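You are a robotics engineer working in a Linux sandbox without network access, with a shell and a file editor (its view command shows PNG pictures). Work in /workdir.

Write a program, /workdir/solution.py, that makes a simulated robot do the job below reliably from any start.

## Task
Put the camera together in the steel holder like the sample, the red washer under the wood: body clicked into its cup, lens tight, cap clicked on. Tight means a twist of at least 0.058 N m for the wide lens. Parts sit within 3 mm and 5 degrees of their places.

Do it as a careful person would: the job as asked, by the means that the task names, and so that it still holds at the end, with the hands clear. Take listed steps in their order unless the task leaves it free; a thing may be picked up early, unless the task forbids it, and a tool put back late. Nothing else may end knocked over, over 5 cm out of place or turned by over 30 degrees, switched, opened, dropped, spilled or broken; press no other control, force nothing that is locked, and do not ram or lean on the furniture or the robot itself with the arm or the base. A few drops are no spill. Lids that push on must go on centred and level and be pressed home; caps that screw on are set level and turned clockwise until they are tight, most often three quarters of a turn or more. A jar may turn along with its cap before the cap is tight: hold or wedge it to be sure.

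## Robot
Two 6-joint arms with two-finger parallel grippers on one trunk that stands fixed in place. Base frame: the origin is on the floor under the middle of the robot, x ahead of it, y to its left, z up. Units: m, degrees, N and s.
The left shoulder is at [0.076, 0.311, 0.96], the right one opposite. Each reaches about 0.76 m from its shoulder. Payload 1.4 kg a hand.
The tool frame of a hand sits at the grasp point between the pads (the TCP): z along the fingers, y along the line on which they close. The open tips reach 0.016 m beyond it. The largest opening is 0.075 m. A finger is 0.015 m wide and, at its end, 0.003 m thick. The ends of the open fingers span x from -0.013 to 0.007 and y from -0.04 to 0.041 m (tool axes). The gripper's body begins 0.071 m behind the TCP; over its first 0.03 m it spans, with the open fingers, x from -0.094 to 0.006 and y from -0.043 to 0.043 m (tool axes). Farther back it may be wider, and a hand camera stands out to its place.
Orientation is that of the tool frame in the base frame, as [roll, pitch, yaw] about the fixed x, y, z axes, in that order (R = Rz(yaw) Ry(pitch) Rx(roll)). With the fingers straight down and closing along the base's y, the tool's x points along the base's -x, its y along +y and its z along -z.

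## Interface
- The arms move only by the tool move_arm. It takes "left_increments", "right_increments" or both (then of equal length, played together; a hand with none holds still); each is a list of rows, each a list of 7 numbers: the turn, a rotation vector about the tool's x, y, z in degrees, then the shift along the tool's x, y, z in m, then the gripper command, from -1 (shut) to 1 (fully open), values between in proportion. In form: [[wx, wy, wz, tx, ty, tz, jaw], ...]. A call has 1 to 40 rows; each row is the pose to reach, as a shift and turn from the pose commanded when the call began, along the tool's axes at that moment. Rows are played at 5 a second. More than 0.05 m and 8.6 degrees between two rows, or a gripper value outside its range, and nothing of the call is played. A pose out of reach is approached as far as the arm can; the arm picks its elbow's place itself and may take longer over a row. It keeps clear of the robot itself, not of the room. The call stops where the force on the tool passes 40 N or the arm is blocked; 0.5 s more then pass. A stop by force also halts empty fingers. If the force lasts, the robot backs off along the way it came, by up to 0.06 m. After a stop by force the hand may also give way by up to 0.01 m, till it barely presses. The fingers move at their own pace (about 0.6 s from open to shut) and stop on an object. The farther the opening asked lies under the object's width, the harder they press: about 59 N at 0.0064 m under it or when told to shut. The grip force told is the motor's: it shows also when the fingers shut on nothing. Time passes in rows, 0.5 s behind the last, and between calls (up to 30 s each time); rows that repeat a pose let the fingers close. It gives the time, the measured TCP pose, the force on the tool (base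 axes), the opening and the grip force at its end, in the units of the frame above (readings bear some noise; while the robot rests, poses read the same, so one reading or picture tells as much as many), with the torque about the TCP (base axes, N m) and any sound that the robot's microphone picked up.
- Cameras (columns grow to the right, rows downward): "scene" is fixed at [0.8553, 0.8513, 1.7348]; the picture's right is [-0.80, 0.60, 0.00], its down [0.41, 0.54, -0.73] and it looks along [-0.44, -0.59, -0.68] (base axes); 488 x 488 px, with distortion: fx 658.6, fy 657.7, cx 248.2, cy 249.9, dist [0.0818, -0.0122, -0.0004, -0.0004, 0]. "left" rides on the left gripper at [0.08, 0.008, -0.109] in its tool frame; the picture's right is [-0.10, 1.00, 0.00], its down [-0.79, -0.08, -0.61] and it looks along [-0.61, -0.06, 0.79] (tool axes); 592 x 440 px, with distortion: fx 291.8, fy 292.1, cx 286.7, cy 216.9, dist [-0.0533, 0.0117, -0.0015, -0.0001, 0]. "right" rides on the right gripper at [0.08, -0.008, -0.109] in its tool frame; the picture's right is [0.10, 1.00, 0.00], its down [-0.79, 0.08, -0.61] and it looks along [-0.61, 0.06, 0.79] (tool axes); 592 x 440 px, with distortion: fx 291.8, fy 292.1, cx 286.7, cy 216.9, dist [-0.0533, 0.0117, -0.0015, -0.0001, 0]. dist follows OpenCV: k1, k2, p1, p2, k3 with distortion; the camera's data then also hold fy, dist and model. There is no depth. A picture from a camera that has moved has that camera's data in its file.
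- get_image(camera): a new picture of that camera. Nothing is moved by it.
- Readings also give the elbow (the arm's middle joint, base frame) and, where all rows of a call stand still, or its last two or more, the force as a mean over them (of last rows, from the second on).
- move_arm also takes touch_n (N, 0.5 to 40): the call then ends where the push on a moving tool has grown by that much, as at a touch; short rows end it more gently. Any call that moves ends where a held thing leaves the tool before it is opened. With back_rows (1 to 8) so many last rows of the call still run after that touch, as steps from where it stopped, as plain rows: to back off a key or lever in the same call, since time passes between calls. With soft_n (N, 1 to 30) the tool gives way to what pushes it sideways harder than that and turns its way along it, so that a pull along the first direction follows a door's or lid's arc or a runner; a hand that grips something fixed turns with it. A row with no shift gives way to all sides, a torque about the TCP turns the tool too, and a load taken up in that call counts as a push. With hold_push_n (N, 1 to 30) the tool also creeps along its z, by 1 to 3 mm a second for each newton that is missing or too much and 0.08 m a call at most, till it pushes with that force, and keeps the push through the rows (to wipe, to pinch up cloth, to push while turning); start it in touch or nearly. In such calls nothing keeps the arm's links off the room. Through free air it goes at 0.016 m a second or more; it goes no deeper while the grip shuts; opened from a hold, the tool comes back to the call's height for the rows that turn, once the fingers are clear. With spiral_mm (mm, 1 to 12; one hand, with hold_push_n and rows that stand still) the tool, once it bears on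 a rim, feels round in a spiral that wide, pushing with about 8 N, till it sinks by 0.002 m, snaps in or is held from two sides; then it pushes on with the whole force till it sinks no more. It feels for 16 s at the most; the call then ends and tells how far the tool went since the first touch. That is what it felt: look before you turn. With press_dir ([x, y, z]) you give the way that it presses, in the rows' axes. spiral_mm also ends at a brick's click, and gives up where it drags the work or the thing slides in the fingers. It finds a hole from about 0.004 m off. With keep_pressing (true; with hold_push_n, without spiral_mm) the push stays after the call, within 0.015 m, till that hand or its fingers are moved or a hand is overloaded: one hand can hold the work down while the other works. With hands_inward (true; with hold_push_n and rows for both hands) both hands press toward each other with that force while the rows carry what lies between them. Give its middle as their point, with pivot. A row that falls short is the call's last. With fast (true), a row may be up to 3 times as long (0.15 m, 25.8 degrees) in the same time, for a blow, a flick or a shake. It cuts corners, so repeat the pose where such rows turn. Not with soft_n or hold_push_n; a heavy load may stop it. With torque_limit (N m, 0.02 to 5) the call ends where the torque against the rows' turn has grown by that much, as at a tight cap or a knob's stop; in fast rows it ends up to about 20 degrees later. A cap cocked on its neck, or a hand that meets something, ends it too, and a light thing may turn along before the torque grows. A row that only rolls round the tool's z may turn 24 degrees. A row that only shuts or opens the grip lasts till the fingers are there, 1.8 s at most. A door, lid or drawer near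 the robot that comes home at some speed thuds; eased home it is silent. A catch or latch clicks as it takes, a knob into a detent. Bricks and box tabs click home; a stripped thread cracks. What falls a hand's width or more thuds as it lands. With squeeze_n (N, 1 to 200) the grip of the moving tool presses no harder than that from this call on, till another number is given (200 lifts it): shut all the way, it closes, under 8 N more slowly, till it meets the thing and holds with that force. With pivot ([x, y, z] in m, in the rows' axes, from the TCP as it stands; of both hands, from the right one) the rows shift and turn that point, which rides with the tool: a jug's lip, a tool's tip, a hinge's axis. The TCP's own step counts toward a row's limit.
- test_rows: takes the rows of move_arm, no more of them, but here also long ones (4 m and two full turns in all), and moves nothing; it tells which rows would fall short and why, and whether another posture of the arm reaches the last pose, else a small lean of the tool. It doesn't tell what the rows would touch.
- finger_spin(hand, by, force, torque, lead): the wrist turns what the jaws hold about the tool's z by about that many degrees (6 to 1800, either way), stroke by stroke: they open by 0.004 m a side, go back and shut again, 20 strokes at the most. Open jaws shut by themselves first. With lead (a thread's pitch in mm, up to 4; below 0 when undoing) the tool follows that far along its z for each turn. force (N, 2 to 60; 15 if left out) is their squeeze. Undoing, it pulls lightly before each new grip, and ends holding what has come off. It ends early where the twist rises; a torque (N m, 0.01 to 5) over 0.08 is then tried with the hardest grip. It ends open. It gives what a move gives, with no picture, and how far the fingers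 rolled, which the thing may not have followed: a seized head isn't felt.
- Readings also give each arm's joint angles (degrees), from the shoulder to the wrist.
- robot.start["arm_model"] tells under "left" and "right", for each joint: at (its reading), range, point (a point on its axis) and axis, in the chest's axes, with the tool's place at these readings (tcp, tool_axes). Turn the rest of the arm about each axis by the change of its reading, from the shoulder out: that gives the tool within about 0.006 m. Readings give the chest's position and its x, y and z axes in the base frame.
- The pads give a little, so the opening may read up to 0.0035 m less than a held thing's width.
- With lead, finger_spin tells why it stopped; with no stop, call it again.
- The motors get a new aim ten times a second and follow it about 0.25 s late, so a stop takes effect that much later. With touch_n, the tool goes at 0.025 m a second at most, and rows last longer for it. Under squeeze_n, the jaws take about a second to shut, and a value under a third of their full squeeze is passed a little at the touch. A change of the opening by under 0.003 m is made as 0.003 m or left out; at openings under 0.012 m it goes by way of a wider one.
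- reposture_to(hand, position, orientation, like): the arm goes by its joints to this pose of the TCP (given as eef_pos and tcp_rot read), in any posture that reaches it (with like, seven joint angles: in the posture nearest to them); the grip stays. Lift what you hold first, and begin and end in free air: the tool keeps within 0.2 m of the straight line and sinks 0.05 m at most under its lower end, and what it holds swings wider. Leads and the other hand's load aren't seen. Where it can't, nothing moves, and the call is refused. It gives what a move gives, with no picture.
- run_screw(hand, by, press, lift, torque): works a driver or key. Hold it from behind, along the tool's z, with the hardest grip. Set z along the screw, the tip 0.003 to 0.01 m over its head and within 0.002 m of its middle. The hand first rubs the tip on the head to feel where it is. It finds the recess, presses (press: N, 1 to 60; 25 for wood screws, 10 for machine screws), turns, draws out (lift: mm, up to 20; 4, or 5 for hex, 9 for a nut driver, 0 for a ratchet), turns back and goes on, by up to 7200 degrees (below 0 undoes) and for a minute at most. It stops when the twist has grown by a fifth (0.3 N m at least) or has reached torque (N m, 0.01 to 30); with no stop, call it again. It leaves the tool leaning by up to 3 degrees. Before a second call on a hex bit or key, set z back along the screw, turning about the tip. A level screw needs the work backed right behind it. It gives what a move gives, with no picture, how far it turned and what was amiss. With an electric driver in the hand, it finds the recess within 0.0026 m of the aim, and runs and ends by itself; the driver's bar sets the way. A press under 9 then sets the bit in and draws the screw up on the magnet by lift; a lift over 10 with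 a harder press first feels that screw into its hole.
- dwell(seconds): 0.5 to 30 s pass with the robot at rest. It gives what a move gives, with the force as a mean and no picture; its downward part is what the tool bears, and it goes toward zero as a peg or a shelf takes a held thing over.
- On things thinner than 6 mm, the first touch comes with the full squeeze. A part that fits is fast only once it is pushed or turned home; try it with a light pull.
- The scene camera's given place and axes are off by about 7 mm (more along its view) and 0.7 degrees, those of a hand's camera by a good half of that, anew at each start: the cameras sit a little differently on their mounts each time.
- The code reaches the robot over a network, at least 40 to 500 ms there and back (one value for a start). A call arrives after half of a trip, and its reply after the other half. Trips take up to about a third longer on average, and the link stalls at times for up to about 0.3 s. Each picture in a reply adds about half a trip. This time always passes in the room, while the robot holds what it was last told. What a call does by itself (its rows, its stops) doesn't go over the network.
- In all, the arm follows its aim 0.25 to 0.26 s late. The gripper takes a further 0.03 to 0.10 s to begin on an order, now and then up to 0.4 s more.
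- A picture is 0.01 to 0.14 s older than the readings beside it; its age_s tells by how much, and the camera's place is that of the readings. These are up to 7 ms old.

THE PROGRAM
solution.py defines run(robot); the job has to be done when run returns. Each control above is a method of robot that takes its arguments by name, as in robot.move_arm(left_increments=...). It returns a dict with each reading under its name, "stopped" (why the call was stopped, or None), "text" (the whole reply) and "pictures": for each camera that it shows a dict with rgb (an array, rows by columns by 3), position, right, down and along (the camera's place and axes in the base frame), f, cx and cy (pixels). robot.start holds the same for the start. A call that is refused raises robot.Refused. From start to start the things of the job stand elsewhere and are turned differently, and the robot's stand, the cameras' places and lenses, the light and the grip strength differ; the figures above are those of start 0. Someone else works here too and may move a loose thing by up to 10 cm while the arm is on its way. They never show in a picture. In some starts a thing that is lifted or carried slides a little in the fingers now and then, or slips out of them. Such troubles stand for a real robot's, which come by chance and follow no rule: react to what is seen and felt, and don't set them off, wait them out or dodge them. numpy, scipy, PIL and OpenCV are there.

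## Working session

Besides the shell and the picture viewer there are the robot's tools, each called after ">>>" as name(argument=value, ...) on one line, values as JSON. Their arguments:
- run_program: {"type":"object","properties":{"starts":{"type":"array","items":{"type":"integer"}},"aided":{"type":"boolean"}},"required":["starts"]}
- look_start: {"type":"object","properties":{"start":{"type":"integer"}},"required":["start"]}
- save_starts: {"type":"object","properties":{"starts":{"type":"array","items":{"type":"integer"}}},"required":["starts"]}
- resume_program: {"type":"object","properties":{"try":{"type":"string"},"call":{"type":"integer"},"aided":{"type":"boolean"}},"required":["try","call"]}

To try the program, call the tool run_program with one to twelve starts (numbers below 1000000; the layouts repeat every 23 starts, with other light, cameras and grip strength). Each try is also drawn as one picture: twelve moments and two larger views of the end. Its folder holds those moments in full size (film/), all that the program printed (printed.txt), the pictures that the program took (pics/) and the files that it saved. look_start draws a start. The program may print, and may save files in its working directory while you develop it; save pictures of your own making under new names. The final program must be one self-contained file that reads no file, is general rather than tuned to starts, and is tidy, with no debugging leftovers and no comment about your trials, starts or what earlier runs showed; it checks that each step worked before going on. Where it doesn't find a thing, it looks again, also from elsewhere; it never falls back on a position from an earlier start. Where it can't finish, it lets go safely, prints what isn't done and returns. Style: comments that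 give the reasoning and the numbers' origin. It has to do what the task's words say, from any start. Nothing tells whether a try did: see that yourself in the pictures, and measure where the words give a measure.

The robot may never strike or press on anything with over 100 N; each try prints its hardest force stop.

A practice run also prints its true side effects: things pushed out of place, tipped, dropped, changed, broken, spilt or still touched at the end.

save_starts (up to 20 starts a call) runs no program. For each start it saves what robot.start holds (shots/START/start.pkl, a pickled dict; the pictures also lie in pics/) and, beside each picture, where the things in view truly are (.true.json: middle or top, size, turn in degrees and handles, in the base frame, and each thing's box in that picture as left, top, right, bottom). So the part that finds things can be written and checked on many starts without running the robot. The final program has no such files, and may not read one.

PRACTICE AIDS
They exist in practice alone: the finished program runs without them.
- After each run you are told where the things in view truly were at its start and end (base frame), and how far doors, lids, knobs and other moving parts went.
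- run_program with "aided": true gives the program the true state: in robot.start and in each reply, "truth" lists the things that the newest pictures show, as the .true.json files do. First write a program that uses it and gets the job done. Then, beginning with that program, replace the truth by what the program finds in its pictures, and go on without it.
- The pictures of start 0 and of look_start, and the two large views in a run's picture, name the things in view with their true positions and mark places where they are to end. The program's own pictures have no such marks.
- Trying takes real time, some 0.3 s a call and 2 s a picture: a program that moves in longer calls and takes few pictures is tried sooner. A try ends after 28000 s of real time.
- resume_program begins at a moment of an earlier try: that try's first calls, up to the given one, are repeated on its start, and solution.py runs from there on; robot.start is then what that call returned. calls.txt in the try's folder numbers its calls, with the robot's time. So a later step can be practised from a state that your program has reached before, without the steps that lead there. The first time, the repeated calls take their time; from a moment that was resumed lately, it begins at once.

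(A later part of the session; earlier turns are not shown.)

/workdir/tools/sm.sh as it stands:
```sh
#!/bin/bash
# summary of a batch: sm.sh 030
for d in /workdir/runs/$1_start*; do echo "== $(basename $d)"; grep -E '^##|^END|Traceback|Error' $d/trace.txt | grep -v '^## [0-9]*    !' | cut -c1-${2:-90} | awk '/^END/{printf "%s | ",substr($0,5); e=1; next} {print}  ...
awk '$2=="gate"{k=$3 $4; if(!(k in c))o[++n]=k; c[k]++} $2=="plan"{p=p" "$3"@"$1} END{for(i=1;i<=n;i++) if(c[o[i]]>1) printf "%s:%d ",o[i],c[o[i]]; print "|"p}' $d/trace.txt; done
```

>>> run_program(starts=[149,150,151,152,153,154,155,156,157,158,159,160], aided=true)

```text
start 149: the program ran to its end; ended at 1308 s after 451 calls; force stops 0; side effects: none; picture: runs/045_start149/film.png
truly, at the start (base frame, m): grooved cup middle [0.464, 0.348, 0.776], turned 12.0 degrees; red washer middle [0.39, 0.265, 0.767], turned -90.0 degrees; door piece middle [0.372, -0.15, 0.775], turned -104.0 degrees; brass plate middle [0.485, 0.27, 0.767], turned -90.0 degrees; camera body middle [0.532, 0.188, 0.772], turned 25.0 degrees; wide lens middle [0.387, -0.019, 0.766], turned -105.0 degrees; lens cap middle [0.331, 0.115, 0.764], turned -151.0 degrees; white kit board middle [0.445, 0.06, 0.766], turned -90.0 degrees; camera sample middle [0.493, -0.13, 0.788], turned -90.0 degrees; camera holder middle [0.505, 0.06, 0.795], turned -90.0 degrees; left mouse button middle [0.587, 0.469, 0.763], turned to -0.0 degrees (shut 0.0, open 2.0); computer mouse middle [0.612, 0.45, 0.762], turned 120.0 degrees; right mouse button middle [0.607, 0.482, 0.763], turned to -0.0 degrees (shut 0.0, open 2.0)
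truly, at the end (base frame, m): grooved cup middle [0.505, 0.06, 0.788], turned -67.0 degrees; door piece middle [0.505, 0.061, 0.833], turned -91.0 degrees; brass plate middle [0.505, 0.06, 0.852], turned -51.0 degrees; wide lens middle [0.505, 0.06, 0.862], turned 175.0 degrees; lens cap middle [0.505, 0.06, 0.868], turned 104.0 degrees; left mouse button middle [0.587, 0.469, 0.763], turned to -0.0 degrees (shut 0.0, open 2.0); computer mouse middle [0.612, 0.45, 0.762], turned 120.0 degrees; memory card middle [0.614, -0.511, 0.752], turned -75.0 degrees; parts tray middle [0.615, -0.51, 0.755], turned -90.0 degrees; camera sample middle [0.493, -0.13, 0.788], turned -90.0 degrees
truly, parts that move: left mouse button turns from 0 (shut) to 2 (open) degrees: -0 at the start, -0 to -0 on the way, -0 at the end; right mouse button turns from 0 (shut) to 2 (open) degrees: -0 at the start, -0 to -0 on the way, -0 at the end; camera antenna turns from 0 (shut) to 90 (open) degrees: 1.3 at the start, 1.3 to 1.3 on the way, 1.3 at the end; scroll wheel turns from 0 (shut) to 360 (open) degrees: -0 at the start, -0 to -0 on the way, -0 at the end; focus ring turns from 0 (shut) to 120 (open) degrees: 60 at the start, 60 to 60 on the way, 60 at the end; power bank button slides from 0 (shut) to 2 (open) mm: -0 at the start, -0 to -0 on the way, -0 at the end; space key slides from 0 (shut) to 2 (open) mm: -0 at the start, -0 to -0 on the way, -0 at the end; left alt key slides from 0 (shut) to 2 (open) mm: -0 at the start, -0 to -0 on the way, -0 at the end
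done 7 calls 451 lost 1

start 150: the program ran to its end; ended at 1270 s after 466 calls; force stops 0; side effects: none; picture: runs/045_start150/film.png
truly, at the start (base frame, m): grooved cup middle [0.517, -0.003, 0.776], turned -31.0 degrees; red washer middle [0.49, 0.165, 0.767], turned -90.0 degrees; door piece middle [0.454, -0.219, 0.775], turned 77.0 degrees; brass plate middle [0.585, 0.17, 0.767], turned -90.0 degrees; camera body middle [0.431, -0.048, 0.772], turned 146.0 degrees; wide lens middle [0.422, 0.144, 0.766], turned -111.0 degrees; lens cap middle [0.415, 0.064, 0.762], turned 177.0 degrees; white kit board middle [0.545, -0.04, 0.766], turned -90.0 degrees; camera sample middle [0.593, -0.23, 0.788], turned -90.0 degrees; camera holder middle [0.605, -0.04, 0.795], turned -90.0 degrees
truly, at the end (base frame, m): grooved cup middle [0.605, -0.04, 0.788], turned -28.0 degrees; door piece middle [0.605, -0.04, 0.833], turned -92.0 degrees; brass plate middle [0.605, -0.04, 0.852], turned -27.0 degrees; wide lens middle [0.605, -0.04, 0.862], turned 137.0 degrees; lens cap middle [0.606, -0.04, 0.87], turned 68.0 degrees; camera sample middle [0.593, -0.23, 0.788], turned -90.0 degrees
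truly, parts that move: left mouse button turns from 0 (shut) to 2 (open) degrees: -0 at the start, -0 to -0 on the way, -0 at the end; right mouse button turns from 0 (shut) to 2 (open) degrees: -0 at the start, -0 to -0 on the way, -0 at the end; left arrow key slides from 0 (shut) to 2 (open) mm: -0 at the start, -0 to -0 on the way, -0 at the end; right control key slides from 0 (shut) to 2 (open) mm: -0 at the start, -0 to -0 on the way, -0 at the end; right alt key slides from 0 (shut) to 2 (open) mm: -0 at the start, -0 to -0 on the way, -0 at the end; right arrow key slides from 0 (shut) to 2 (open) mm: -0 at the start, -0 to -0 on the way, -0 at the end; scroll wheel turns from 0 (shut) to 360 (open) degrees: -0 at the start, -0 to -0 on the way, -0 at the end; camera antenna turns from 0 (shut) to 90 (open) degrees: 1.3 at the start, 1.3 to 1.3 on the way, 1.3 at the end
done 7 calls 466 lost 0

start 151: the program ran to its end; ended at 1153 s after 419 calls; force stops 0; side effects: none; picture: runs/045_start151/film.png
truly, at the start (base frame, m): grooved cup middle [0.437, -0.079, 0.776], turned 178.0 degrees; red washer middle [0.39, 0.215, 0.767], turned -90.0 degrees; door piece middle [0.347, -0.164, 0.775], turned 74.0 degrees; brass plate middle [0.485, 0.22, 0.767], turned -90.0 degrees; camera body middle [0.351, 0.031, 0.772], turned 97.0 degrees; wide lens middle [0.485, 0.302, 0.766], turned 81.0 degrees; lens cap middle [0.431, -0.017, 0.764], turned -95.0 degrees; camera sample middle [0.493, -0.18, 0.788], turned -90.0 degrees; white kit board middle [0.445, 0.01, 0.766], turned -90.0 degrees; camera holder middle [0.505, 0.01, 0.795], turned -90.0 degrees; left mouse button middle [0.587, 0.419, 0.763], turned to -0.0 degrees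 (shut 0.0, open 2.0); right mouse button middle [0.607, 0.432, 0.763], turned to -0.0 degrees (shut 0.0, open 2.0); computer mouse middle [0.612, 0.4, 0.762], turned 120.0 degrees; left alt key middle [0.629, 0.554, 0.759], slid to -0.0 (shut 0.0, open 0.002); space key middle [0.655, 0.5, 0.759], slid to -0.0 (shut 0.0, open 0.002); letter c key middle [0.656, 0.543, 0.759], slid to -0.0 (shut 0.0, open 0.002)
truly, at the end (base frame, m): door piece middle [0.505, 0.01, 0.833], turned 89.0 degrees; brass plate middle [0.505, 0.01, 0.852], turned -83.0 degrees; wide lens middle [0.505, 0.01, 0.862], turned -15.0 degrees; lens cap middle [0.506, 0.01, 0.87], turned -156.0 degrees; camera sample middle [0.493, -0.18, 0.788], turned -90.0 degrees; memory card middle [0.614, -0.561, 0.752], turned -75.0 degrees; parts tray middle [0.615, -0.56, 0.755], turned -90.0 degrees
truly, parts that move: left mouse button turns from 0 (shut) to 2 (open) degrees: -0 at the start, -0 to -0 on the way, -0 at the end; right mouse button turns from 0 (shut) to 2 (open) degrees: -0 at the start, -0 to -0 on the way, -0 at the end; left alt key slides from 0 (shut) to 2 (open) mm: -0 at the start, -0 to -0 on the way, -0 at the end; space key slides from 0 (shut) to 2 (open) mm: -0 at the start, -0 to -0 on the way, -0 at the end; letter c key slides from 0 (shut) to 2 (open) mm: -0 at the start, -0 to -0 on the way, -0 at the end; camera antenna turns from 0 (shut) to 90 (open) degrees: 1.3 at the start, 1.3 to 1.3 on the way, 1.3 at the end; scroll wheel turns from 0 (shut) to 360 (open) degrees: -0 at the start, -0 to -0 on the way, -0 at the end; focus ring turns from 0 (shut) to 120 (open) degrees: 60 at the start, 60 to 60 on the way, 60 at the end
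done 7 calls 419 lost 0

start 152: the program ran to its end; ended at 1320 s after 475 calls; force stops 0; side effects: none; picture: runs/045_start152/film.png
truly, at the start (base frame, m): grooved cup middle [0.421, 0.101, 0.776], turned 9.0 degrees; red washer middle [0.49, 0.265, 0.767], turned -90.0 degrees; door piece middle [0.447, -0.165, 0.775], turned -138.0 degrees; brass plate middle [0.585, 0.27, 0.767], turned -90.0 degrees; camera body middle [0.589, 0.348, 0.772], turned 155.0 degrees; wide lens middle [0.527, 0.179, 0.766], turned 150.0 degrees; lens cap middle [0.412, 0.199, 0.761], turned -69.0 degrees; white kit board middle [0.545, 0.06, 0.766], turned -90.0 degrees; camera sample middle [0.593, -0.13, 0.788], turned -90.0 degrees; camera holder middle [0.605, 0.06, 0.795], turned -90.0 degrees
truly, at the end (base frame, m): grooved cup middle [0.605, 0.059, 0.788], turned -32.0 degrees; door piece middle [0.605, 0.06, 0.833], turned -91.0 degrees; brass plate middle [0.605, 0.059, 0.852], turned -55.0 degrees; wide lens middle [0.605, 0.059, 0.862], turned 64.0 degrees; lens cap middle [0.605, 0.059, 0.868], turned -128.0 degrees
truly, parts that move: left mouse button turns from 0 (shut) to 2 (open) degrees: -0 at the start, -0 to -0 on the way, -0 at the end; right mouse button turns from 0 (shut) to 2 (open) degrees: -0 at the start, -0 to -0 on the way, -0 at the end; left arrow key slides from 0 (shut) to 2 (open) mm: -0 at the start, -0 to -0 on the way, -0 at the end; right control key slides from 0 (shut) to 2 (open) mm: -0 at the start, -0 to -0 on the way, -0 at the end; right arrow key slides from 0 (shut) to 2 (open) mm: -0 at the start, -0 to -0 on the way, -0 at the end; right alt key slides from 0 (shut) to 2 (open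) mm: -0 at the start, -0 to -0 on the way, -0 at the end; camera antenna turns from 0 (shut) to 90 (open) degrees: 1.3 at the start, 1.3 to 1.3 on the way, 1.3 at the end; focus ring turns from 0 (shut) to 120 (open) degrees: 60 at the start, 60 to 60 on the way, 60 at the end
done 7 calls 475 lost 0

start 153: the program ran to its end; ended at 1218 s after 429 calls; force stops 0; side effects: none; picture: runs/045_start153/film.png
truly, at the start (base frame, m): grooved cup middle [0.516, 0.183, 0.776], turned 155.0 degrees; red washer middle [0.39, 0.265, 0.767], turned -90.0 degrees; door piece middle [0.338, -0.16, 0.775], turned -133.0 degrees; brass plate middle [0.485, 0.27, 0.767], turned -90.0 degrees; camera body middle [0.444, 0.19, 0.772], turned 178.0 degrees; wide lens middle [0.342, 0.169, 0.766], turned -4.0 degrees; lens cap middle [0.346, 0.016, 0.764], turned -164.0 degrees; white kit board middle [0.445, 0.06, 0.766], turned -90.0 degrees; camera sample middle [0.493, -0.13, 0.788], turned -90.0 degrees; camera holder middle [0.505, 0.06, 0.795], turned -90.0 degrees; left mouse button middle [0.587, 0.469, 0.763], turned to -0.0 degrees (shut 0.0, open 2.0); computer mouse middle [0.612, 0.45, 0.762], turned 120.0 degrees; right mouse button middle [0.607, 0.482, 0.763], turned to -0.0 degrees (shut 0.0, open 2.0); camera antenna middle [0.738, 0.2, 0.817], turned to 1.3 degrees (shut 0.0, open 90.0)
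truly, at the end (base frame, m): door piece middle [0.504, 0.06, 0.833], turned -92.0 degrees; brass plate middle [0.505, 0.06, 0.852], turned 171.0 degrees; wide lens middle [0.505, 0.06, 0.862], turned -142.0 degrees; lens cap middle [0.505, 0.061, 0.87], turned -120.0 degrees; left mouse button middle [0.587, 0.469, 0.763], turned to -0.0 degrees (shut 0.0, open 2.0); right mouse button middle [0.607, 0.482, 0.763], turned to -0.0 degrees (shut 0.0, open 2.0); computer mouse middle [0.612, 0.45, 0.762], turned 120.0 degrees; memory card middle [0.614, -0.511, 0.752], turned -75.0 degrees; parts tray middle [0.615, -0.51, 0.755], turned -90.0 degrees; camera sample middle [0.493, -0.13, 0.788], turned -90.0 degrees
truly, parts that move: left mouse button turns from 0 (shut) to 2 (open) degrees: -0 at the start, -0 to -0 on the way, -0 at the end; right mouse button turns from 0 (shut) to 2 (open) degrees: -0 at the start, -0 to -0 on the way, -0 at the end; camera antenna turns from 0 (shut) to 90 (open) degrees: 1.3 at the start, 1.3 to 1.3 on the way, 1.3 at the end; focus ring turns from 0 (shut) to 120 (open) degrees: 60 at the start, 60 to 60 on the way, 60 at the end; power bank button slides from 0 (shut) to 2 (open) mm: -0 at the start, -0 to -0 on the way, -0 at the end; down arrow key slides from 0 (shut) to 2 (open) mm: -0 at the start, -0 to -0 on the way, -0 at the end; right arrow key slides from 0 (shut) to 2 (open) mm: -0 at the start, -0 to -0 on the way, -0 at the end; left arrow key slides from 0 (shut) to 2 (open) mm: -0 at the start, -0 to -0 on the way, -0 at the end
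done 7 calls 429 lost 0

start 154: the program ran to its end; ended at 1270 s after 411 calls; force stops 0; side effects: none; picture: runs/045_start154/film.png
truly, at the start (base frame, m): grooved cup middle [0.477, 0.022, 0.776], turned 27.0 degrees; red washer middle [0.44, 0.115, 0.767], turned -90.0 degrees; door piece middle [0.401, -0.284, 0.775], turned 104.0 degrees; brass plate middle [0.535, 0.12, 0.767], turned -90.0 degrees; camera body middle [0.48, -0.065, 0.772], turned -45.0 degrees; wide lens middle [0.4, -0.153, 0.766], turned 37.0 degrees; lens cap middle [0.384, 0.068, 0.764], turned -8.0 degrees; white kit board middle [0.495, -0.09, 0.766], turned -90.0 degrees; camera holder middle [0.555, -0.09, 0.795], turned -90.0 degrees; camera sample middle [0.543, -0.28, 0.788], turned -90.0 degrees; left mouse button middle [0.637, 0.319, 0.763], turned to -0.0 degrees (shut 0.0, open 2.0)
truly, at the end (base frame, m): grooved cup middle [0.555, -0.091, 0.788], turned 13.0 degrees; door piece middle [0.555, -0.09, 0.833], turned -91.0 degrees; brass plate middle [0.555, -0.091, 0.852], turned -88.0 degrees; wide lens middle [0.555, -0.091, 0.862], turned 74.0 degrees; lens cap middle [0.555, -0.091, 0.868], turned -6.0 degrees; camera sample middle [0.543, -0.28, 0.788], turned -90.0 degrees
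truly, parts that move: left mouse button turns from 0 (shut) to 2 (open) degrees: -0 at the start, -0 to -0 on the way, -0 at the end; left control key slides from 0 (shut) to 2 (open) mm: -0 at the start, -0 to -0 on the way, -0 at the end; right mouse button turns from 0 (shut) to 2 (open) degrees: -0 at the start, -0 to -0 on the way, -0 at the end; down arrow key slides from 0 (shut) to 2 (open) mm: -0 at the start, -0 to -0 on the way, -0 at the end; right control key slides from 0 (shut) to 2 (open) mm: -0 at the start, -0 to -0 on the way, -0 at the end; left arrow key slides from 0 (shut) to 2 (open) mm: -0 at the start, -0 to -0 on the way, -0 at the end; scroll wheel turns from 0 (shut) to 360 (open) degrees: -0 at the start, -0 to -0 on the way, -0 at the end; camera antenna turns from 0 (shut) to 90 (open) degrees: 1.3 at the start, 1.3 to 1.3 on the way, 1.3 at the end
done 7 calls 411 lost 0

start 155: the program ran to its end; ended at 1402 s after 443 calls; force stops 0; side effects: none; picture: runs/045_start155/film.png
truly, at the start (base frame, m): grooved cup middle [0.324, 0.025, 0.776], turned -19.0 degrees; red washer middle [0.39, 0.265, 0.767], turned -90.0 degrees; door piece middle [0.383, -0.09, 0.775], turned -90.0 degrees; brass plate middle [0.485, 0.27, 0.767], turned -90.0 degrees; camera body middle [0.397, 0.368, 0.769], turned -136.0 degrees; wide lens middle [0.414, 0.133, 0.766], turned -80.0 degrees; lens cap middle [0.433, 0.19, 0.764], turned 84.0 degrees; white kit board middle [0.445, 0.06, 0.766], turned -90.0 degrees; camera sample middle [0.493, -0.13, 0.788], turned -90.0 degrees; camera holder middle [0.505, 0.06, 0.795], turned -90.0 degrees; left mouse button middle [0.587, 0.469, 0.763], turned to -0.0 degrees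 (shut 0.0, open 2.0); computer mouse middle [0.612, 0.45, 0.762], turned 120.0 degrees; right mouse button middle [0.607, 0.482, 0.763], turned to -0.0 degrees (shut 0.0, open 2.0)
truly, at the end (base frame, m): grooved cup middle [0.505, 0.06, 0.788], turned 100.0 degrees; door piece middle [0.505, 0.06, 0.833], turned -92.0 degrees; brass plate middle [0.505, 0.06, 0.852], turned -55.0 degrees; wide lens middle [0.505, 0.06, 0.862], turned -65.0 degrees; lens cap middle [0.505, 0.06, 0.87], turned 76.0 degrees; computer mouse middle [0.612, 0.45, 0.762], turned 120.0 degrees; memory card middle [0.614, -0.511, 0.752], turned -75.0 degrees; parts tray middle [0.615, -0.51, 0.755], turned -90.0 degrees; camera sample middle [0.493, -0.13, 0.788], turned -90.0 degrees
truly, parts that move: left mouse button turns from 0 (shut) to 2 (open) degrees: -0 at the start, -0 to -0 on the way, -0 at the end; right mouse button turns from 0 (shut) to 2 (open) degrees: -0 at the start, -0 to -0 on the way, -0 at the end; camera antenna turns from 0 (shut) to 90 (open) degrees: 1.3 at the start, 1.3 to 1.3 on the way, 1.3 at the end; scroll wheel turns from 0 (shut) to 360 (open) degrees: -0 at the start, -0 to -0 on the way, -0 at the end; focus ring turns from 0 (shut) to 120 (open) degrees: 60 at the start, 60 to 60 on the way, 60 at the end; power bank button slides from 0 (shut) to 2 (open) mm: -0 at the start, -0 to -0 on the way, -0 at the end; space key slides from 0 (shut) to 2 (open) mm: -0 at the start, -0 to -0 on the way, -0 at the end; right arrow key slides from 0 (shut) to 2 (open) mm: -0 at the start, -0 to -0 on the way, -0 at the end
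done 7 calls 443 lost 0

start 156: the program ran to its end; ended at 1445 s after 518 calls; force stops 0; side effects: none; picture: runs/045_start156/film.png
truly, at the start (base frame, m): grooved cup middle [0.383, -0.019, 0.776], turned 91.0 degrees; red washer middle [0.44, 0.215, 0.767], turned -90.0 degrees; door piece middle [0.433, -0.14, 0.775], turned -90.0 degrees; brass plate middle [0.535, 0.22, 0.767], turned -90.0 degrees; camera body middle [0.53, 0.153, 0.772], turned 98.0 degrees; wide lens middle [0.467, 0.034, 0.766], turned -7.0 degrees; lens cap middle [0.516, 0.302, 0.764], turned 158.0 degrees; white kit board middle [0.495, 0.01, 0.766], turned -90.0 degrees; camera sample middle [0.543, -0.18, 0.788], turned -90.0 degrees; camera holder middle [0.555, 0.01, 0.795], turned -90.0 degrees
truly, at the end (base frame, m): grooved cup middle [0.555, 0.01, 0.788], turned -168.0 degrees; door piece middle [0.555, 0.009, 0.833], turned -89.0 degrees; brass plate middle [0.556, 0.01, 0.852], turned -149.0 degrees; wide lens middle [0.555, 0.01, 0.862], turned -13.0 degrees; lens cap middle [0.555, 0.01, 0.868], turned -165.0 degrees; camera sample middle [0.543, -0.18, 0.788], turned -90.0 degrees; left mouse button middle [0.637, 0.419, 0.763], turned to -0.0 degrees (shut 0.0, open 2.0); scroll wheel middle [0.644, 0.431, 0.764], turned to -0.0 degrees (shut 0.0, open 360.0)
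truly, parts that move: left mouse button turns from 0 (shut) to 2 (open) degrees: -0 at the start, -0 to -0 on the way, -0 at the end; scroll wheel turns from 0 (shut) to 360 (open) degrees: -0 at the start, -0 to -0 on the way, -0 at the end; right mouse button turns from 0 (shut) to 2 (open) degrees: -0 at the start, -0 to -0 on the way, -0 at the end; down arrow key slides from 0 (shut) to 2 (open) mm: -0 at the start, -0 to -0 on the way, -0 at the end; left arrow key slides from 0 (shut) to 2 (open) mm: -0 at the start, -0 to -0 on the way, -0 at the end; camera antenna turns from 0 (shut) to 90 (open) degrees: 1.3 at the start, 1.3 to 1.3 on the way, 1.3 at the end; focus ring turns from 0 (shut) to 120 (open) degrees: 60 at the start, 60 to 60 on the way, 60 at the end; power bank button slides from 0 (shut) to 2 (open) mm: -0 at the start, -0 to -0 on the way, -0 at the end
done 7 calls 518 lost 1

start 157: the program ran to its end; ended at 1265 s after 476 calls; force stops 0; side effects: none; picture: runs/045_start157/film.png
truly, at the start (base frame, m): grooved cup middle [0.447, 0.148, 0.776], turned -70.0 degrees; red washer middle [0.49, 0.265, 0.767], turned -90.0 degrees; door piece middle [0.483, -0.09, 0.775], turned -90.0 degrees; brass plate middle [0.585, 0.27, 0.767], turned -90.0 degrees; camera body middle [0.494, -0.004, 0.772], turned -85.0 degrees; wide lens middle [0.409, 0.246, 0.763], turned 55.0 degrees; lens cap middle [0.465, -0.187, 0.764], turned -124.0 degrees; camera sample middle [0.593, -0.13, 0.788], turned -90.0 degrees; white kit board middle [0.545, 0.06, 0.766], turned -90.0 degrees; camera holder middle [0.605, 0.06, 0.795], turned -90.0 degrees
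truly, at the end (base frame, m): door piece middle [0.605, 0.06, 0.833], turned 88.0 degrees; brass plate middle [0.605, 0.06, 0.852], turned -61.0 degrees; wide lens middle [0.605, 0.06, 0.862], turned -83.0 degrees; lens cap middle [0.606, 0.06, 0.87], turned -118.0 degrees
truly, parts that move: left mouse button turns from 0 (shut) to 2 (open) degrees: -0 at the start, -0 to -0 on the way, -0 at the end; right mouse button turns from 0 (shut) to 2 (open) degrees: -0 at the start, -0 to -0 on the way, -0 at the end; camera antenna turns from 0 (shut) to 90 (open) degrees: 1.3 at the start, 1.3 to 1.3 on the way, 1.3 at the end; left arrow key slides from 0 (shut) to 2 (open) mm: -0 at the start, -0 to -0 on the way, -0 at the end; right control key slides from 0 (shut) to 2 (open) mm: -0 at the start, -0 to -0 on the way, -0 at the end; focus ring turns from 0 (shut) to 120 (open) degrees: 60 at the start, 60 to 60 on the way, 60 at the end; power bank button slides from 0 (shut) to 2 (open) mm: -0 at the start, -0 to -0 on the way, -0 at the end; space key slides from 0 (shut) to 2 (open) mm: -0 at the start, -0 to -0 on the way, -0 at the end
done 7 calls 476 lost 1

start 158: the program ran to its end; ended at 1188 s after 438 calls; force stops 0; side effects: none; picture: runs/045_start158/film.png
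truly, at the start (base frame, m): grooved cup middle [0.563, 0.332, 0.776], turned -100.0 degrees; red washer middle [0.49, 0.265, 0.767], turned -90.0 degrees; door piece middle [0.437, -0.068, 0.775], turned -135.0 degrees; brass plate middle [0.585, 0.27, 0.767], turned -90.0 degrees; camera body middle [0.434, 0.236, 0.772], turned 38.0 degrees; wide lens middle [0.62, 0.353, 0.766], turned 26.0 degrees; lens cap middle [0.437, 0.152, 0.764], turned -113.0 degrees; white kit board middle [0.545, 0.06, 0.766], turned -90.0 degrees; camera sample middle [0.593, -0.13, 0.788], turned -90.0 degrees; camera holder middle [0.605, 0.06, 0.795], turned -90.0 degrees
truly, at the end (base frame, m): door piece middle [0.605, 0.06, 0.833], turned 89.0 degrees; brass plate middle [0.605, 0.06, 0.852], turned -60.0 degrees; wide lens middle [0.605, 0.06, 0.862], turned -9.0 degrees; lens cap middle [0.605, 0.06, 0.868], turned -153.0 degrees
truly, parts that move: left mouse button turns from 0 (shut) to 2 (open) degrees: -0 at the start, -0 to -0 on the way, -0 at the end; right mouse button turns from 0 (shut) to 2 (open) degrees: -0 at the start, -0 to -0 on the way, -0 at the end; left arrow key slides from 0 (shut) to 2 (open) mm: -0 at the start, -0 to -0 on the way, -0 at the end; right control key slides from 0 (shut) to 2 (open) mm: -0 at the start, -0 to -0 on the way, -0 at the end; right arrow key slides from 0 (shut) to 2 (open) mm: -0 at the start, -0 to -0 on the way, -0 at the end; right alt key slides from 0 (shut) to 2 (open) mm: -0 at the start, -0 to -0 on the way, -0 at the end; camera antenna turns from 0 (shut) to 90 (open) degrees: 1.3 at the start, 1.3 to 1.3 on the way, 1.3 at the end; focus ring turns from 0 (shut) to 120 (open) degrees: 60 at the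 start, 60 to 60 on the way, 60 at the end
done 7 calls 438 lost 0

start 159: the program ran to its end; ended at 1266 s after 451 calls; force stops 0; side effects: none; picture: runs/045_start159/film.png
truly, at the start (base frame, m): grooved cup middle [0.435, 0.032, 0.776], turned 174.0 degrees; red washer middle [0.49, 0.165, 0.767], turned -90.0 degrees; door piece middle [0.503, 0.041, 0.775], turned -75.0 degrees; brass plate middle [0.585, 0.17, 0.767], turned -90.0 degrees; camera body middle [0.618, 0.071, 0.772], turned 179.0 degrees; wide lens middle [0.446, -0.063, 0.766], turned 127.0 degrees; lens cap middle [0.413, 0.129, 0.762], turned -10.0 degrees; white kit board middle [0.545, -0.04, 0.766], turned -90.0 degrees; camera sample middle [0.593, -0.23, 0.788], turned -90.0 degrees; camera holder middle [0.605, -0.04, 0.795], turned -90.0 degrees
truly, at the end (base frame, m): grooved cup middle [0.605, -0.04, 0.788], turned 179.0 degrees; door piece middle [0.604, -0.04, 0.833], turned 88.0 degrees; brass plate middle [0.605, -0.04, 0.852], turned -131.0 degrees; wide lens middle [0.605, -0.04, 0.862], turned 138.0 degrees; lens cap middle [0.605, -0.04, 0.868], turned -108.0 degrees; camera sample middle [0.593, -0.23, 0.788], turned -90.0 degrees
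truly, parts that move: left mouse button turns from 0 (shut) to 2 (open) degrees: -0 at the start, -0 to -0 on the way, -0 at the end; right mouse button turns from 0 (shut) to 2 (open) degrees: -0 at the start, -0 to -0 on the way, -0 at the end; camera antenna turns from 0 (shut) to 90 (open) degrees: 1.3 at the start, 1.3 to 1.3 on the way, 1.3 at the end; right control key slides from 0 (shut) to 2 (open) mm: -0 at the start, -0 to -0 on the way, -0 at the end; right alt key slides from 0 (shut) to 2 (open) mm: -0 at the start, -0 to -0 on the way, -0 at the end; scroll wheel turns from 0 (shut) to 360 (open) degrees: -0 at the start, -0 to -0 on the way, -0 at the end; left arrow key slides from 0 (shut) to 2 (open) mm: -0 at the start, -0 to -0 on the way, -0 at the end; focus ring turns from 0 (shut) to 120 (open) degrees: 60 at the start, 60 to 60 on the way, 60 at the end
done 7 calls 451 lost 2

start 160: the program ran to its end; ended at 1947 s after 709 calls; force stops 0; side effects: none; picture: runs/045_start160/film.png
truly, at the start (base frame, m): grooved cup middle [0.491, 0.387, 0.765], turned -174.0 degrees; red washer middle [0.49, 0.265, 0.767], turned -90.0 degrees; door piece middle [0.436, -0.163, 0.775], turned 112.0 degrees; brass plate middle [0.585, 0.27, 0.767], turned -90.0 degrees; camera body middle [0.63, 0.183, 0.772], turned 152.0 degrees; wide lens middle [0.446, 0.148, 0.766], turned -140.0 degrees; lens cap middle [0.444, -0.018, 0.764], turned 123.0 degrees; white kit board middle [0.545, 0.06, 0.766], turned -90.0 degrees; camera sample middle [0.593, -0.13, 0.788], turned -90.0 degrees; camera holder middle [0.605, 0.06, 0.795], turned -90.0 degrees
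truly, at the end (base frame, m): door piece middle [0.605, 0.06, 0.833], turned -90.0 degrees; brass plate middle [0.606, 0.06, 0.852], turned -91.0 degrees; wide lens middle [0.606, 0.06, 0.862], turned 107.0 degrees; lens cap middle [0.606, 0.06, 0.87], turned 56.0 degrees
truly, parts that move: left mouse button turns from 0 (shut) to 2 (open) degrees: -0 at the start, -0 to -0 on the way, -0 at the end; right mouse button turns from 0 (shut) to 2 (open) degrees: -0 at the start, -0 to -0 on the way, -0 at the end; camera antenna turns from 0 (shut) to 90 (open) degrees: 1.3 at the start, 1.3 to 1.3 on the way, 1.3 at the end; down arrow key slides from 0 (shut) to 2 (open) mm: -0 at the start, -0 to -0 on the way, -0 at the end; left arrow key slides from 0 (shut) to 2 (open) mm: -0 at the start, -0 to -0 on the way, -0 at the end; right control key slides from 0 (shut) to 2 (open) mm: -0 at the start, -0 to -0 on the way, -0 at the end; focus ring turns from 0 (shut) to 120 (open) degrees: 60 at the start, 60 to 60 on the way, 60 at the end; power bank button slides from 0 (shut) to 2 (open) mm: -0 at the start, -0 to -0 on the way, -0 at the end
done 7 calls 709 lost 3
```

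```bash
cd /workdir; tools/sm.sh 045 | uniq -f2 -c | cut -c5-230; python3 tools/t9.py 045
```

```text
  1 == 045_start149
  1 ## 137 body: the body has slid in the fingers
  1 cup 0.0 0.0 12.0 t0 y-67 | body 0.0 0.0 25.6 t0 y86 | washer 0.0 0.0 53.0 t0 y-47 | wood 0.0 1.0 57.5 t0 y-1 | plate 0.0 0.0 92.0 t0 y-51 | lens 0.0 0.0 95.7 t0 y175 | cap 0.0 0.0 104.0 t0 y104 | 
  1 cup24.3:2 lens104:2 | cup@20 body@102 body@119 body@141 washer@186 wood@219 plate@259 lens@291 cap@412
  1 == 045_start150
  1 cup 0.0 0.0 12.0 t0 y-28 | body 0.0 0.0 25.6 t0 y86 | washer -1.0 0.0 53.0 t0 y-92 | wood 0.0 0.0 57.5 t0 y-2 | plate 0.0 0.0 92.0 t0 y-27 | lens 0.0 0.0 95.7 t0 y137 | cap 1.0 0.0 106.0 t0 y68 | 
  1 cup24.3:2 washer87.5:2 | cup@13 body@89 washer@138 wood@183 wood@203 plate@249 lens@292 cap@421
  1 == 045_start151
  1 cup 0.0 0.0 12.0 t0 y-127 | body 0.0 0.0 25.6 t0 y86 | washer 0.0 0.0 53.0 t0 y-135 | wood 0.0 0.0 57.5 t0 y179 | plate 0.0 0.0 92.0 t0 y-83 | lens 0.0 0.0 95.7 t0 y-15 | cap 1.0 0.0 106.0 t0 y-156 | 
  1 | cup@17 body@88 washer@141 wood@180 plate@231 lens@259 cap@375
  1 == 045_start152
  1 cup 0.0 -1.0 12.0 t0 y-32 | body 0.0 -1.0 25.6 t0 y86 | washer 0.0 -1.0 53.0 t0 y-173 | wood 0.0 0.0 57.5 t0 y-1 | plate 0.0 -1.0 92.0 t0 y-55 | lens 0.0 -1.0 95.7 t0 y64 | cap 0.0 -1.0 104.0 t0 y-128 | 
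  1 cup53:2 cap113:2 | cup@16 body@94 body@112 washer@158 wood@198 wood@218 plate@259 lens@291 cap@420
  1 == 045_start153
  1 cup 0.0 0.0 12.0 t0 y135 | body 0.0 0.0 25.6 t0 y86 | washer 0.0 0.0 53.0 t0 y163 | wood -1.0 0.0 57.5 t0 y-2 | plate 0.0 0.0 92.0 t0 y171 | lens 0.0 0.0 95.7 t0 y-142 | cap 0.0 1.0 106.0 t0 y-120 | 
  1 cup24.3:2 wood87.5:2 | cup@15 body@90 washer@138 wood@175 plate@226 lens@261 cap@383
  1 == 045_start154
  1 cup 0.0 -1.0 12.0 t0 y13 | body 0.0 -1.0 25.6 t0 y86 | washer 0.0 -1.0 53.0 t0 y-121 | wood 0.0 0.0 57.5 t0 y-1 | plate 0.0 -1.0 92.0 t0 y-88 | lens 0.0 -1.0 95.7 t0 y74 | cap 0.0 -1.0 104.0 t0 y-6 | 
  1 body47.5:2 | cup@13 body@80 washer@128 wood@173 plate@219 lens@247 cap@370
  1 == 045_start155
  1 cup 0.0 0.0 12.0 t0 y100 | body 0.0 0.0 25.6 t0 y86 | washer 0.0 0.0 53.0 t0 y-39 | wood 0.0 0.0 57.5 t0 y-2 | plate 0.0 0.0 92.0 t0 y-55 | lens 0.0 0.0 95.7 t0 y-65 | cap 0.0 0.0 106.0 t0 y76 | 
  1 cup53:2 cup24.3:2 | cup@13 body@104 body@122 washer@170 wood@206 plate@248 lens@282 cap@408
  1 == 045_start156
  1 ## 272 plate: stopped in row 12 (left hand): the held thing left the tool; the commanded p
  1 cup 0.0 0.0 12.0 t0 y-168 | body 0.0 0.0 25.6 t0 y88 | washer 0.0 0.0 53.0 t0 y-37 | wood 0.0 -1.0 57.5 t0 y1 | plate 1.0 0.0 92.0 t0 y-149 | lens 0.0 0.0 95.7 t0 y-13 | cap 0.0 0.0 104.0 t0 y-165 | 
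  1 washer87.5:2 wood104:2 wood87.5:2 wood74:2 | cup@17 body@85 body@103 washer@147 wood@189 plate@260 plate@278 lens@307 cap@461
  1 == 045_start157
  1 ## 438 cap: the cap has slid in the fingers
  1 cup 0.0 0.0 12.0 t0 y12 | body 0.0 0.0 25.6 t0 y86 | washer 0.0 0.0 53.0 t0 y-47 | wood 0.0 0.0 57.5 t0 y178 | plate 0.0 0.0 92.0 t0 y-61 | lens 0.0 0.0 95.7 t0 y-83 | cap 1.0 0.0 106.0 t0 y-118 | 
  1 body29.7:2 lens104:2 | cup@13 body@88 body@105 washer@151 wood@185 wood@203 plate@244 lens@278 cap@413 cap@442
  1 == 045_start158
  1 cup 0.0 0.0 12.0 t0 y-157 | body 0.0 0.0 25.6 t0 y87 | washer -1.0 0.0 53.0 t0 y-45 | wood 0.0 0.0 57.5 t0 y179 | plate 0.0 0.0 92.0 t0 y-60 | lens 0.0 0.0 95.7 t0 y-9 | cap 0.0 0.0 104.0 t0 y-153 | 
  1 cup24.3:2 | cup@16 body@92 washer@135 wood@172 wood@193 plate@237 lens@269 cap@388
  1 == 045_start159
  2 ## 251 plate: the plate has slid in the fingers
  1 cup 0.0 0.0 12.0 t0 y179 | body 0.0 0.0 25.6 t0 y87 | washer 0.0 0.0 53.0 t0 y-119 | wood -1.0 0.0 57.5 t0 y178 | plate 0.0 0.0 92.0 t0 y-131 | lens 0.0 0.0 95.7 t0 y138 | cap 0.0 0.0 104.0 t0 y-108 | 
  1 washer87.5:2 wood87.5:2 lens104:2 | cup@13 body@86 body@107 washer@152 wood@189 wood@208 plate@239 plate@253 plate@262 lens@279 cap@402
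  1 == 045_start160
  2 ## 113 body: the body has slid in the fingers
  1 ## 324 body: the body won't go in
  1 cup 0.0 0.0 12.0 t0 y100 | body 0.0 0.0 25.6 t0 y88 | washer -1.0 0.0 53.0 t0 y-55 | wood -1.0 0.0 57.5 t0 y0 | plate 0.0 0.0 92.0 t0 y-91 | lens 0.0 0.0 95.7 t0 y107 | cap 0.0 0.0 106.0 t0 y56 | 
  1 body53:2 body47.5:2 body29.7:13 lens104:2 cap113:2 | cup@13 cup@32 body@101 body@115 body@123 body@143 body@328 body@337 washer@389 wood@430 wood@453 plate@498 lens@527 cap@658
('body', 29.7) 7 ok 1 | ok: under 1.5 out 1.5 lat -0.8 sank 1.0 | fail: under 0.8 out 0.7 lat 0.0 sank 0.2
('body', 47.5) 1 ok 1 | ok: under 0.9 out -1.0 lat -1.7 sank 4.7 
('cap', 113.0) 2 ok 2 | ok: under 1.2 out 1.9 lat 1.7 sank 1.9 
('cup', 24.3) 5 ok 5 | ok: under 0.6 out 0.2 lat 0.2 sank 3.8 
('cup', 53.0) 2 ok 2 | ok: under 1.4 out 0.4 lat -0.3 sank 2.2 
('lens', 104.0) 4 ok 4 | ok: under 0.9 out -0.8 lat -0.3 sank 3.7 
('washer', 87.5) 3 ok 3 | ok: under 1.5 out -0.7 lat -0.0 sank 3.8 
('wood', 74.0) 1 ok 1 | ok: under 1.6 out -1.1 lat 0.5 sank 0.7 
('wood', 87.5) 3 ok 3 | ok: under 0.7 out 0.5 lat 0.1 sank 6.4 
('wood', 104.0) 1 ok 1 | ok: under -0.2 out -0.8 lat -2.6 sank 3.1 
```

```bash
cd /workdir; grep -E 'gate body|^##|plan body|take body' runs/045_start160/trace.txt | cut -c1-130 | head -50; grep -h 'gate body 29.7' runs/04[0-5]_*/trace.txt | awk '{print $11}' | sort | uniq -c | tr '\n' ' '
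```

```text
101 plan body left relay c11.6 w22 take(h-19 l20) put(h-6 l20)
103 take body 1.36 T: 6.6 88.5 18.8 t97 y152 E: 7.4 88.5 19.2 t97 y152
105 take body 1.39 T: 6.6 88.5 18.8 t97 y152 E: 7.6 88.4 19.1 t97 y152
107 take body 1.35 T: 6.6 88.5 18.8 t97 y152 E: 7.7 88.5 19.1 t97 y152
## 113 body: the body has slid in the fingers
115 plan body left relay c16.7 w22 take(h-17 l20) put(h-5 l20)
123 plan body left final c0.9 w22 take(h-85 l28) put(h-10 l70)
125 take body 1.49 T: -94.1 73.2 18.8 t97 y165 E: -95.0 74.0 19.3 t96 y164
127 take body 1.48 T: -94.1 73.2 18.8 t97 y165 E: -95.3 74.1 19.4 t97 y164
129 take body 1.28 T: -94.1 73.2 18.8 t97 y165 E: -95.6 74.1 19.5 t97 y164
## 139 body: the body has slid in the fingers
143 plan body left final c4.4 w22 take(h-10 l70) put(h-10 l64)
154 gate body 53 50.5 T: 0.0 1.0 50.6 t0 y106 E: -0.4 0.9 50.5 t0 y91
168 gate body 47.5 43.7 T: -1.7 -0.2 43.6 t1 y105 E: -1.4 0.9 43.7 t1 y91
184 gate body 29.7 28.7 T: -0.7 -0.2 28.6 t1 y103 E: -0.1 0.3 28.7 t1 y91
188 gate body 29.7 28.7 T: -0.7 -2.2 28.6 t1 y104 E: -0.2 -0.9 28.7 t1 y91
194 gate body 29.7 28.7 T: -0.7 -2.2 28.6 t1 y104 E: -0.3 -0.8 28.7 t1 y91
198 gate body 29.7 28.8 T: -0.7 -2.2 28.6 t1 y104 E: 0.1 -0.8 28.8 t1 y92
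207 gate body 29.7 29.9 T: -1.7 -2.2 29.6 t1 y103 E: -1.6 -0.7 29.9 t1 y92
211 gate body 29.7 28.7 T: -1.3 -1.3 28.6 t2 y103 E: 0.3 -0.1 28.7 t2 y92
223 gate body 29.7 28.6 T: -0.7 0.9 28.6 t1 y102 E: -0.1 1.2 28.6 t1 y91
227 gate body 29.7 28.6 T: -0.7 -1.1 28.6 t1 y102 E: 0.5 -0.5 28.6 t1 y91
267 gate body 29.7 28.8 T: -0.7 -2.1 28.6 t1 y101 E: -0.0 -1.4 28.8 t1 y92
271 gate body 29.7 28.5 T: -0.7 -2.1 28.6 t1 y101 E: 0.5 -1.3 28.5 t1 y92
317 gate body 29.7 28.5 T: -0.7 -2.1 28.6 t1 y98 E: -0.0 -0.6 28.5 t1 y90
321 gate body 29.7 28.8 T: -0.7 -1.1 28.6 t1 y98 E: 0.2 -0.2 28.8 t1 y90
## 324 body: the body won't go in
328 plan body left relay c17.0 w22 take(h-16 l67) put(h-63 l36)
337 plan body left final c1.4 w22 take(h-111 l29) put(h10 l70)
339 take body 1.28 T: -90.4 -12.1 18.8 t97 y178 E: -90.6 -10.8 19.6 t97 y178
341 take body 1.30 T: -90.4 -12.1 18.8 t97 y178 E: -90.5 -10.8 19.6 t97 y178
343 take body 1.22 T: -90.4 -12.1 18.8 t97 y178 E: -90.6 -10.9 19.6 t97 y178
364 gate body 53 50.2 T: 0.3 -0.0 50.6 t1 y92 E: 0.5 -0.1 50.2 t1 y90
370 gate body 47.5 44.1 T: -0.7 -1.0 44.6 t1 y92 E: -0.2 -0.5 44.1 t1 y90
381 gate body 29.7 26.4 T: 0.0 -1.0 26.6 t0 y92 E: -0.6 -0.8 26.4 t1 y90
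      2 y101       2 y102       3 y103       3 y104       3 y88      15 y89      33 y90       4 y91       2 y92       1 y93       2 y94       9 y96       3 y97       2 y98 
```

```bash
cd /workdir; grep -H -E '^## .*(left the tool|slipped out)' runs/0{34,35,36,37,38,39,40,41,42,45}_*/trace.txt 2>/dev/null | sed 's/stopped in row//; s/; the comm.*//' | cut -c6-120 | sort -k3,3 -k1,1 | awk '{print $1,$2,$3,$4,$7,$8}' ; ls -d runs/0{34,35,36,37,38,39,40,41,42,45}_* | wc -l; grep -h -E '^## ' runs/0{37,38,39,40,41,42,45}_*/trace.txt | cut -d' ' -f3- | cut -c1-60 | sort | uniq -c | sort -rn | head -30
```

```text
034_start12/trace.txt:## 89 body: 10 the held
034_start6/trace.txt:## 586 body: 6 the held
038_start74/trace.txt:## 91 body: 9 the held
042_start146/trace.txt:## 102 body: 5 the held
039_start86/trace.txt:## 25 cup: 15 the held
038_start76/trace.txt:## 263 plate: the slipped out
038_start76/trace.txt:## 279 plate: 2 the held
038_start83/trace.txt:## 295 plate: 12 the held
038_start83/trace.txt:## 312 plate: 9 the held
039_start86/trace.txt:## 269 plate: 14 the held
040_start108/trace.txt:## 242 plate: 13 the held
041_start126/trace.txt:## 250 plate: 11 the held
045_start156/trace.txt:## 272 plate: 12 the held
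038_start76/trace.txt:## 207 wood: 11 the held
039_start83/trace.txt:## 203 wood: 10 the held
78
     29 wood: out of reach
     10 plate: the plate isn't where it was
      8 plate: the plate has slid in the fingers
      6 body: the body has slid in the fingers
      4 washer: the washer has slid in the fingers
      4 lens: the lens has slid in the fingers
      4 cap: the cap has slid in the fingers
      3 wood: the wood has slid in the fingers
      2 wood: the wood lies otherwise than was thought
      2 plate: stopped in row 12 (left hand): the held thing left th
      2 cup: the cup has slid in the fingers
      2 body: the body won't go in
      1 wood: stopped in row 11 (right hand): the held thing left th
      1 wood: stopped in row 10 (right hand): the held thing left th
      1 plate: the plate won't go in
      1 plate: the plate has slipped out
      1 plate: stopped in row 9 (left hand): the held thing left the
      1 plate: stopped in row 2 (right hand): the held thing left th
      1 plate: stopped in row 14 (left hand): the held thing left th
      1 plate: stopped in row 13 (right hand): the held thing left t
      1 plate: stopped in row 11 (left hand): the held thing left th
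      1 lens: the lens lies otherwise than was thought
      1 cup: the cup lies otherwise than was thought
      1 cup: the cup isn't where it was
      1 cup: stopped in row 15 (left hand): the held thing left the 
      1 cap: the cap can't be made out between the fingers
      1 body: the body lies otherwise than was thought
      1 body: stopped in row 9 (left hand): the held thing left the 
      1 body: stopped in row 5 (left hand): the held thing left the 
      1 STUCK there is no way to take the plate from where it lies
```

```bash
cd /workdir; sed -n 150,295p src/e_find.py
```

```text
def settled(name, guess, eye, scene):
    """How a part that seems to lie level on the board at guess may truly rest on the scene (all in the board's
    frame): at some height on the line of sight, tilted so that its middle is lowest. Near the bound between two
    ways, 6 mm aside, both are given."""
    hull = carry(guess, HULLS[name])
    middle, foot = hull.mean(0), hull.mean(0) * [1, 1, 0]
    x, y = np.meshgrid(*(np.arange(low, high, 2.5 * MM) for low, high in zip(hull.min(0)[:2], hull.max(0)[:2])))
    points = np.c_[x.ravel(), y.ravel(), np.zeros(x.size)]
    points[:, 2] = surface([(name, solid, guess @ solid.frame) for solid in SHAPES[name]], points, -1)
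    points = points[np.isfinite(points[:, 2])] - foot
    rises, ways = points @ TILTS[:, 2].T, []
    for aside, height in itertools.product([(0, 0, 0), (1, 0, 0), (-1, 0, 0), (0, 1, 0), (0, -1, 0)], np.arange(-8, 44, 4) * MM):
        place = foot + (eye - middle) * height / (eye - middle)[2] + 6 * MM * np.array(aside)
        floor = np.maximum(surface(scene, (points + place) * [1, 1, 0], 1), TABLE_HEIGHT - BOARD_HEIGHT)
        heights = (floor[:, None] - rises).max(0)
        best = np.argmin(heights + middle[2] * TILTS[:, 2, 2] + 0.3 * MM * TILTS[:, 2, :2].any(1))
        # At the steepest tilt it would slide off whatever it leans on.
        if abs(heights[best] - height) < 2.1 * MM and TILTS[best, 2, 2] > np.cos(31 * DEG):
            way = pose([*place[:2], heights[best]], TILTS[best]) @ shifted(guess, -foot)
            if all(angle_between(way[2, :3], other[2, :3]) > 9 or abs(way[2, 3] - other[2, 3]) > 5 * MM for other in ways):
                ways.append(way)
    return ways


def guesses(world, picture, name):
    """Poses on the board (best first) at which a part's silhouette covers a patch of its paint."""
    paint, board = SHAPES[name][0].paint, world.pose("board")
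    view = inverse(world.pose(picture.camera)) @ board
    eye = inverse(view)[:3, 3]

    def silhouette(canvas, point_sets, corner=0):
        for points in point_sets:
            if (carry(view, points)[:, 2] > 0.02).all():
                pixels = picture.project(carry(view, points)) - corner
                cv2.fillConvexPoly(canvas, cv2.convexHull(np.round(8 * pixels).astype(np.int32)), 1, shift=3)
        return canvas

    def spot(pixel, height):
        ray = picture.rays(pixel)[0] @ view[:3, :3]
        return eye + ray * (height - eye[2]) / min(ray[2], -0.05)

    known = [carry(inverse(board) @ frame, solid.hull) for _, solid, frame in world.scene([name]) if solid.paint in LOOKALIKES[paint]]
    blind = cv2.dilate(silhouette(picture.hidden.copy(), known), np.ones((5, 5), np.uint8)) > 0
    evidence = np.where(blind, 0, 2 * paint_shares(world, picture)[paint] - 1).astype(np.float32)
    patches = cv2.morphologyEx((evidence > 0).astype(np.uint8), cv2.MORPH_OPEN, np.ones((3, 3), np.uint8))
    _, _, boxes, middles = cv2.connectedComponentsWithStats(patches)
    found, reach = [], np.linalg.norm(np.ptp(HULLS[name], axis=0))
    for (x, y, width, height, area), middle in zip(boxes[1:], middles[1:]):
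        place = spot(middle, 10 * MM)
        scale = picture.focal[0] / np.linalg.norm(place - eye)
        # Parts lie on the board or, when moved or let fall, up to some 12 cm beside it.
        if (np.abs(place[:2]) > [0.25, 0.43]).any() or area < 0.04 * (reach * scale) ** 2 or np.linalg.norm(place - eye) > SIGHT:
            continue
        size = int(reach * scale * 0.8) + 6
        window = np.pad(evidence, size)[y:y + height + 2 * size + 1, x:x + width + 2 * size + 1]
        for rest, cost in resting_poses(name):
            centre = carry(rest, HULLS[name]).mean(0)
            where = shifted(rest, spot(middle, centre[2]) - centre)
            inside = silhouette(np.zeros((2 * size + 1,) * 2, np.uint8),
                                [carry(where @ solid.frame, solid.hull) for solid in SHAPES[name]], middle - size)
            around = cv2.dilate(inside, np.ones((2 * int(3 * MM * scale) + 3,) * 2, np.uint8)) - inside
            match = cv2.matchTemplate(window, np.float32(inside / (inside.sum() + 1) - around / (around.sum() + 1)), cv2.TM_CCORR)
            best = np.array(np.unravel_index(match.argmax(), match.shape))[::-1] + [x, y]
            found.append((match.max() / 2 - 0.02 * cost, shifted(rest, spot(best, centre[2]) - centre)))
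    return [where for match, where in sorted(found, key=lambda f: -f[0]) if match > 0.25]


def best_match(world, picture, name):
    back, starts, tried = inverse(world.pose("board")), [], []
    eye = (back @ world.pose(picture.camera))[:3, 3]
    # Only a part that has fallen can lie on other things than the board and the table.
    under = [(owner, solid, back @ frame) for owner, solid, frame in world.scene([name]) if name == world.fallen or solid.paint == "white"]
    for guess in guesses(world, picture, name):
        hull = carry(guess, HULLS[name])
        if len(tried) < 4 and all(np.linalg.norm(hull[:, None] - other, axis=2).min(1).max() > 9 * MM for other in tried):
            tried.append(hull)
            for where in settled(name, guess, eye, under):
                level = where[2, :3] @ guess[2, :3] > 0.9999
                starts.append((where, LYING if level else TIPPED, 0.05 * level))
            # One view can't tell a ring on its post from one lying just behind it, which the post rules out.
            if name in POSTS and np.linalg.norm(guess[:2, 3] - np.array(POSTS[name]) * MM) < 25 * MM:
                starts.append((pose(np.array([*POSTS[name], POST_HEIGHT]) * MM), spread_of([1.5, 1.5, 0.5], [1, 1, 1]), 0.3))
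    return best_of(world, picture, name, "board", starts, whole=True)


def search(world, picture, names, least):
    """Looks for loose parts in a picture and adds those found to the world. The dark parts resemble each other,
    so the best match is always taken first, and its pixels are then spoken for."""
    missing, best = list(names), {}
    while missing:
        best.update({name: best_match(world, picture, name) for name in missing if name not in best})
        name = max(missing, key=lambda n: best[n].worth)
        if best[name].worth < least:
            world.leads.update({name: carry(world.pose("board"), best[name].where[:3, 3]) for name in missing if best[name].worth > 0.7})
            return
        world.put(name, "board", best[name].where, best[name].spread, local=True)
        if world.fit(picture, [name]) and name == "cup":
            orient_cup(world, picture)
        missing.remove(name)
        best = {other: match for other, match in best.items()
                if name != "wood" and SHAPES[other][0].paint != SHAPES[name][0].paint}


def refresh(world, picture, name):
    """Corrects a loose part by a picture and gives the match's worth. The part may have been moved, and from afar
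    a standing cup can pass for a lying one, so a middling fit has to hold its own against a fresh search."""
    world.doubt(name, spread_of([1.2, 1.2, 0.2], [0.6, 0.6, 1.5]))
    fit, state, cov = judged(world, picture, name), dict(world.state), world.cov.copy()
    if fit.worth < 1.35:
        least = max(fit.worth + 0.2, 1.15)
        world.forget(name)
        search(world, picture, [name], least)
        if name in world.state:
            return least
        world.state, world.cov = state, cov
    if fit.worth > 0.75:
        world.adopt(fit)
        if name == "cup":
            orient_cup(world, picture)
    return fit.worth


def review(world, picture, names, least=1.15):
    """Corrects the loose parts that are in plain view, and looks anew for those that aren't where they were."""
    for name in [name for name in names if name in world.state]:
        near = np.linalg.norm((world.pose(name) - world.pose(picture.camera))[:3, 3]) < SIGHT
        if near and likeness(world, picture, name)[1] > 0.7 and refresh(world, picture, name) < 0.7:
            world.lose(name)
    search(world, picture, [name for name in names if name not in world.state], least)


def orient_cup(world, picture):
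    """The cup's outline is the same both ways round, but its three white rings lie nearer to its closed end.
    Each ring that shows adds up to 0.1 in favour of one way."""
    view = inverse(world.pose(picture.camera)) @ world.pose("cup")
    angles = (heading(inverse(view)[:3, 3]) + np.arange(-50, 51, 5)) * DEG
    heights, radius, length = np.arange(0, 35.6, 0.25), SHAPES["cup"][0].r, SHAPES["cup"][0].high[2] / MM
    points = carry(view, [(radius * np.cos(a), radius * np.sin(a), z * MM) for z in heights for a in angles])
    bright = np.log(picture.sample(picture.project(points).reshape(len(heights), -1, 2))[..., 0] + 8)
    ridge = bright - np.maximum(np.roll(bright, 7, 0), np.roll(bright, -7, 0))
    shown = picture.shows(points).reshape(ridge.shape)
    ridge = np.clip((ridge * shown).sum(1) / (shown.sum(1) + 1), 0, 0.1)
    same, other = (max(np.interp(rings + shift, heights, ridge).sum() for shift in np.arange(-1.5, 1.6, 0.25))
                   for rings in (CUP_RINGS, length - CUP_RINGS))
    if other > same + 0.1:
        world.state["cup"] = world.state["cup"] @ pose([0, 0, length * MM], about_y(180))
```

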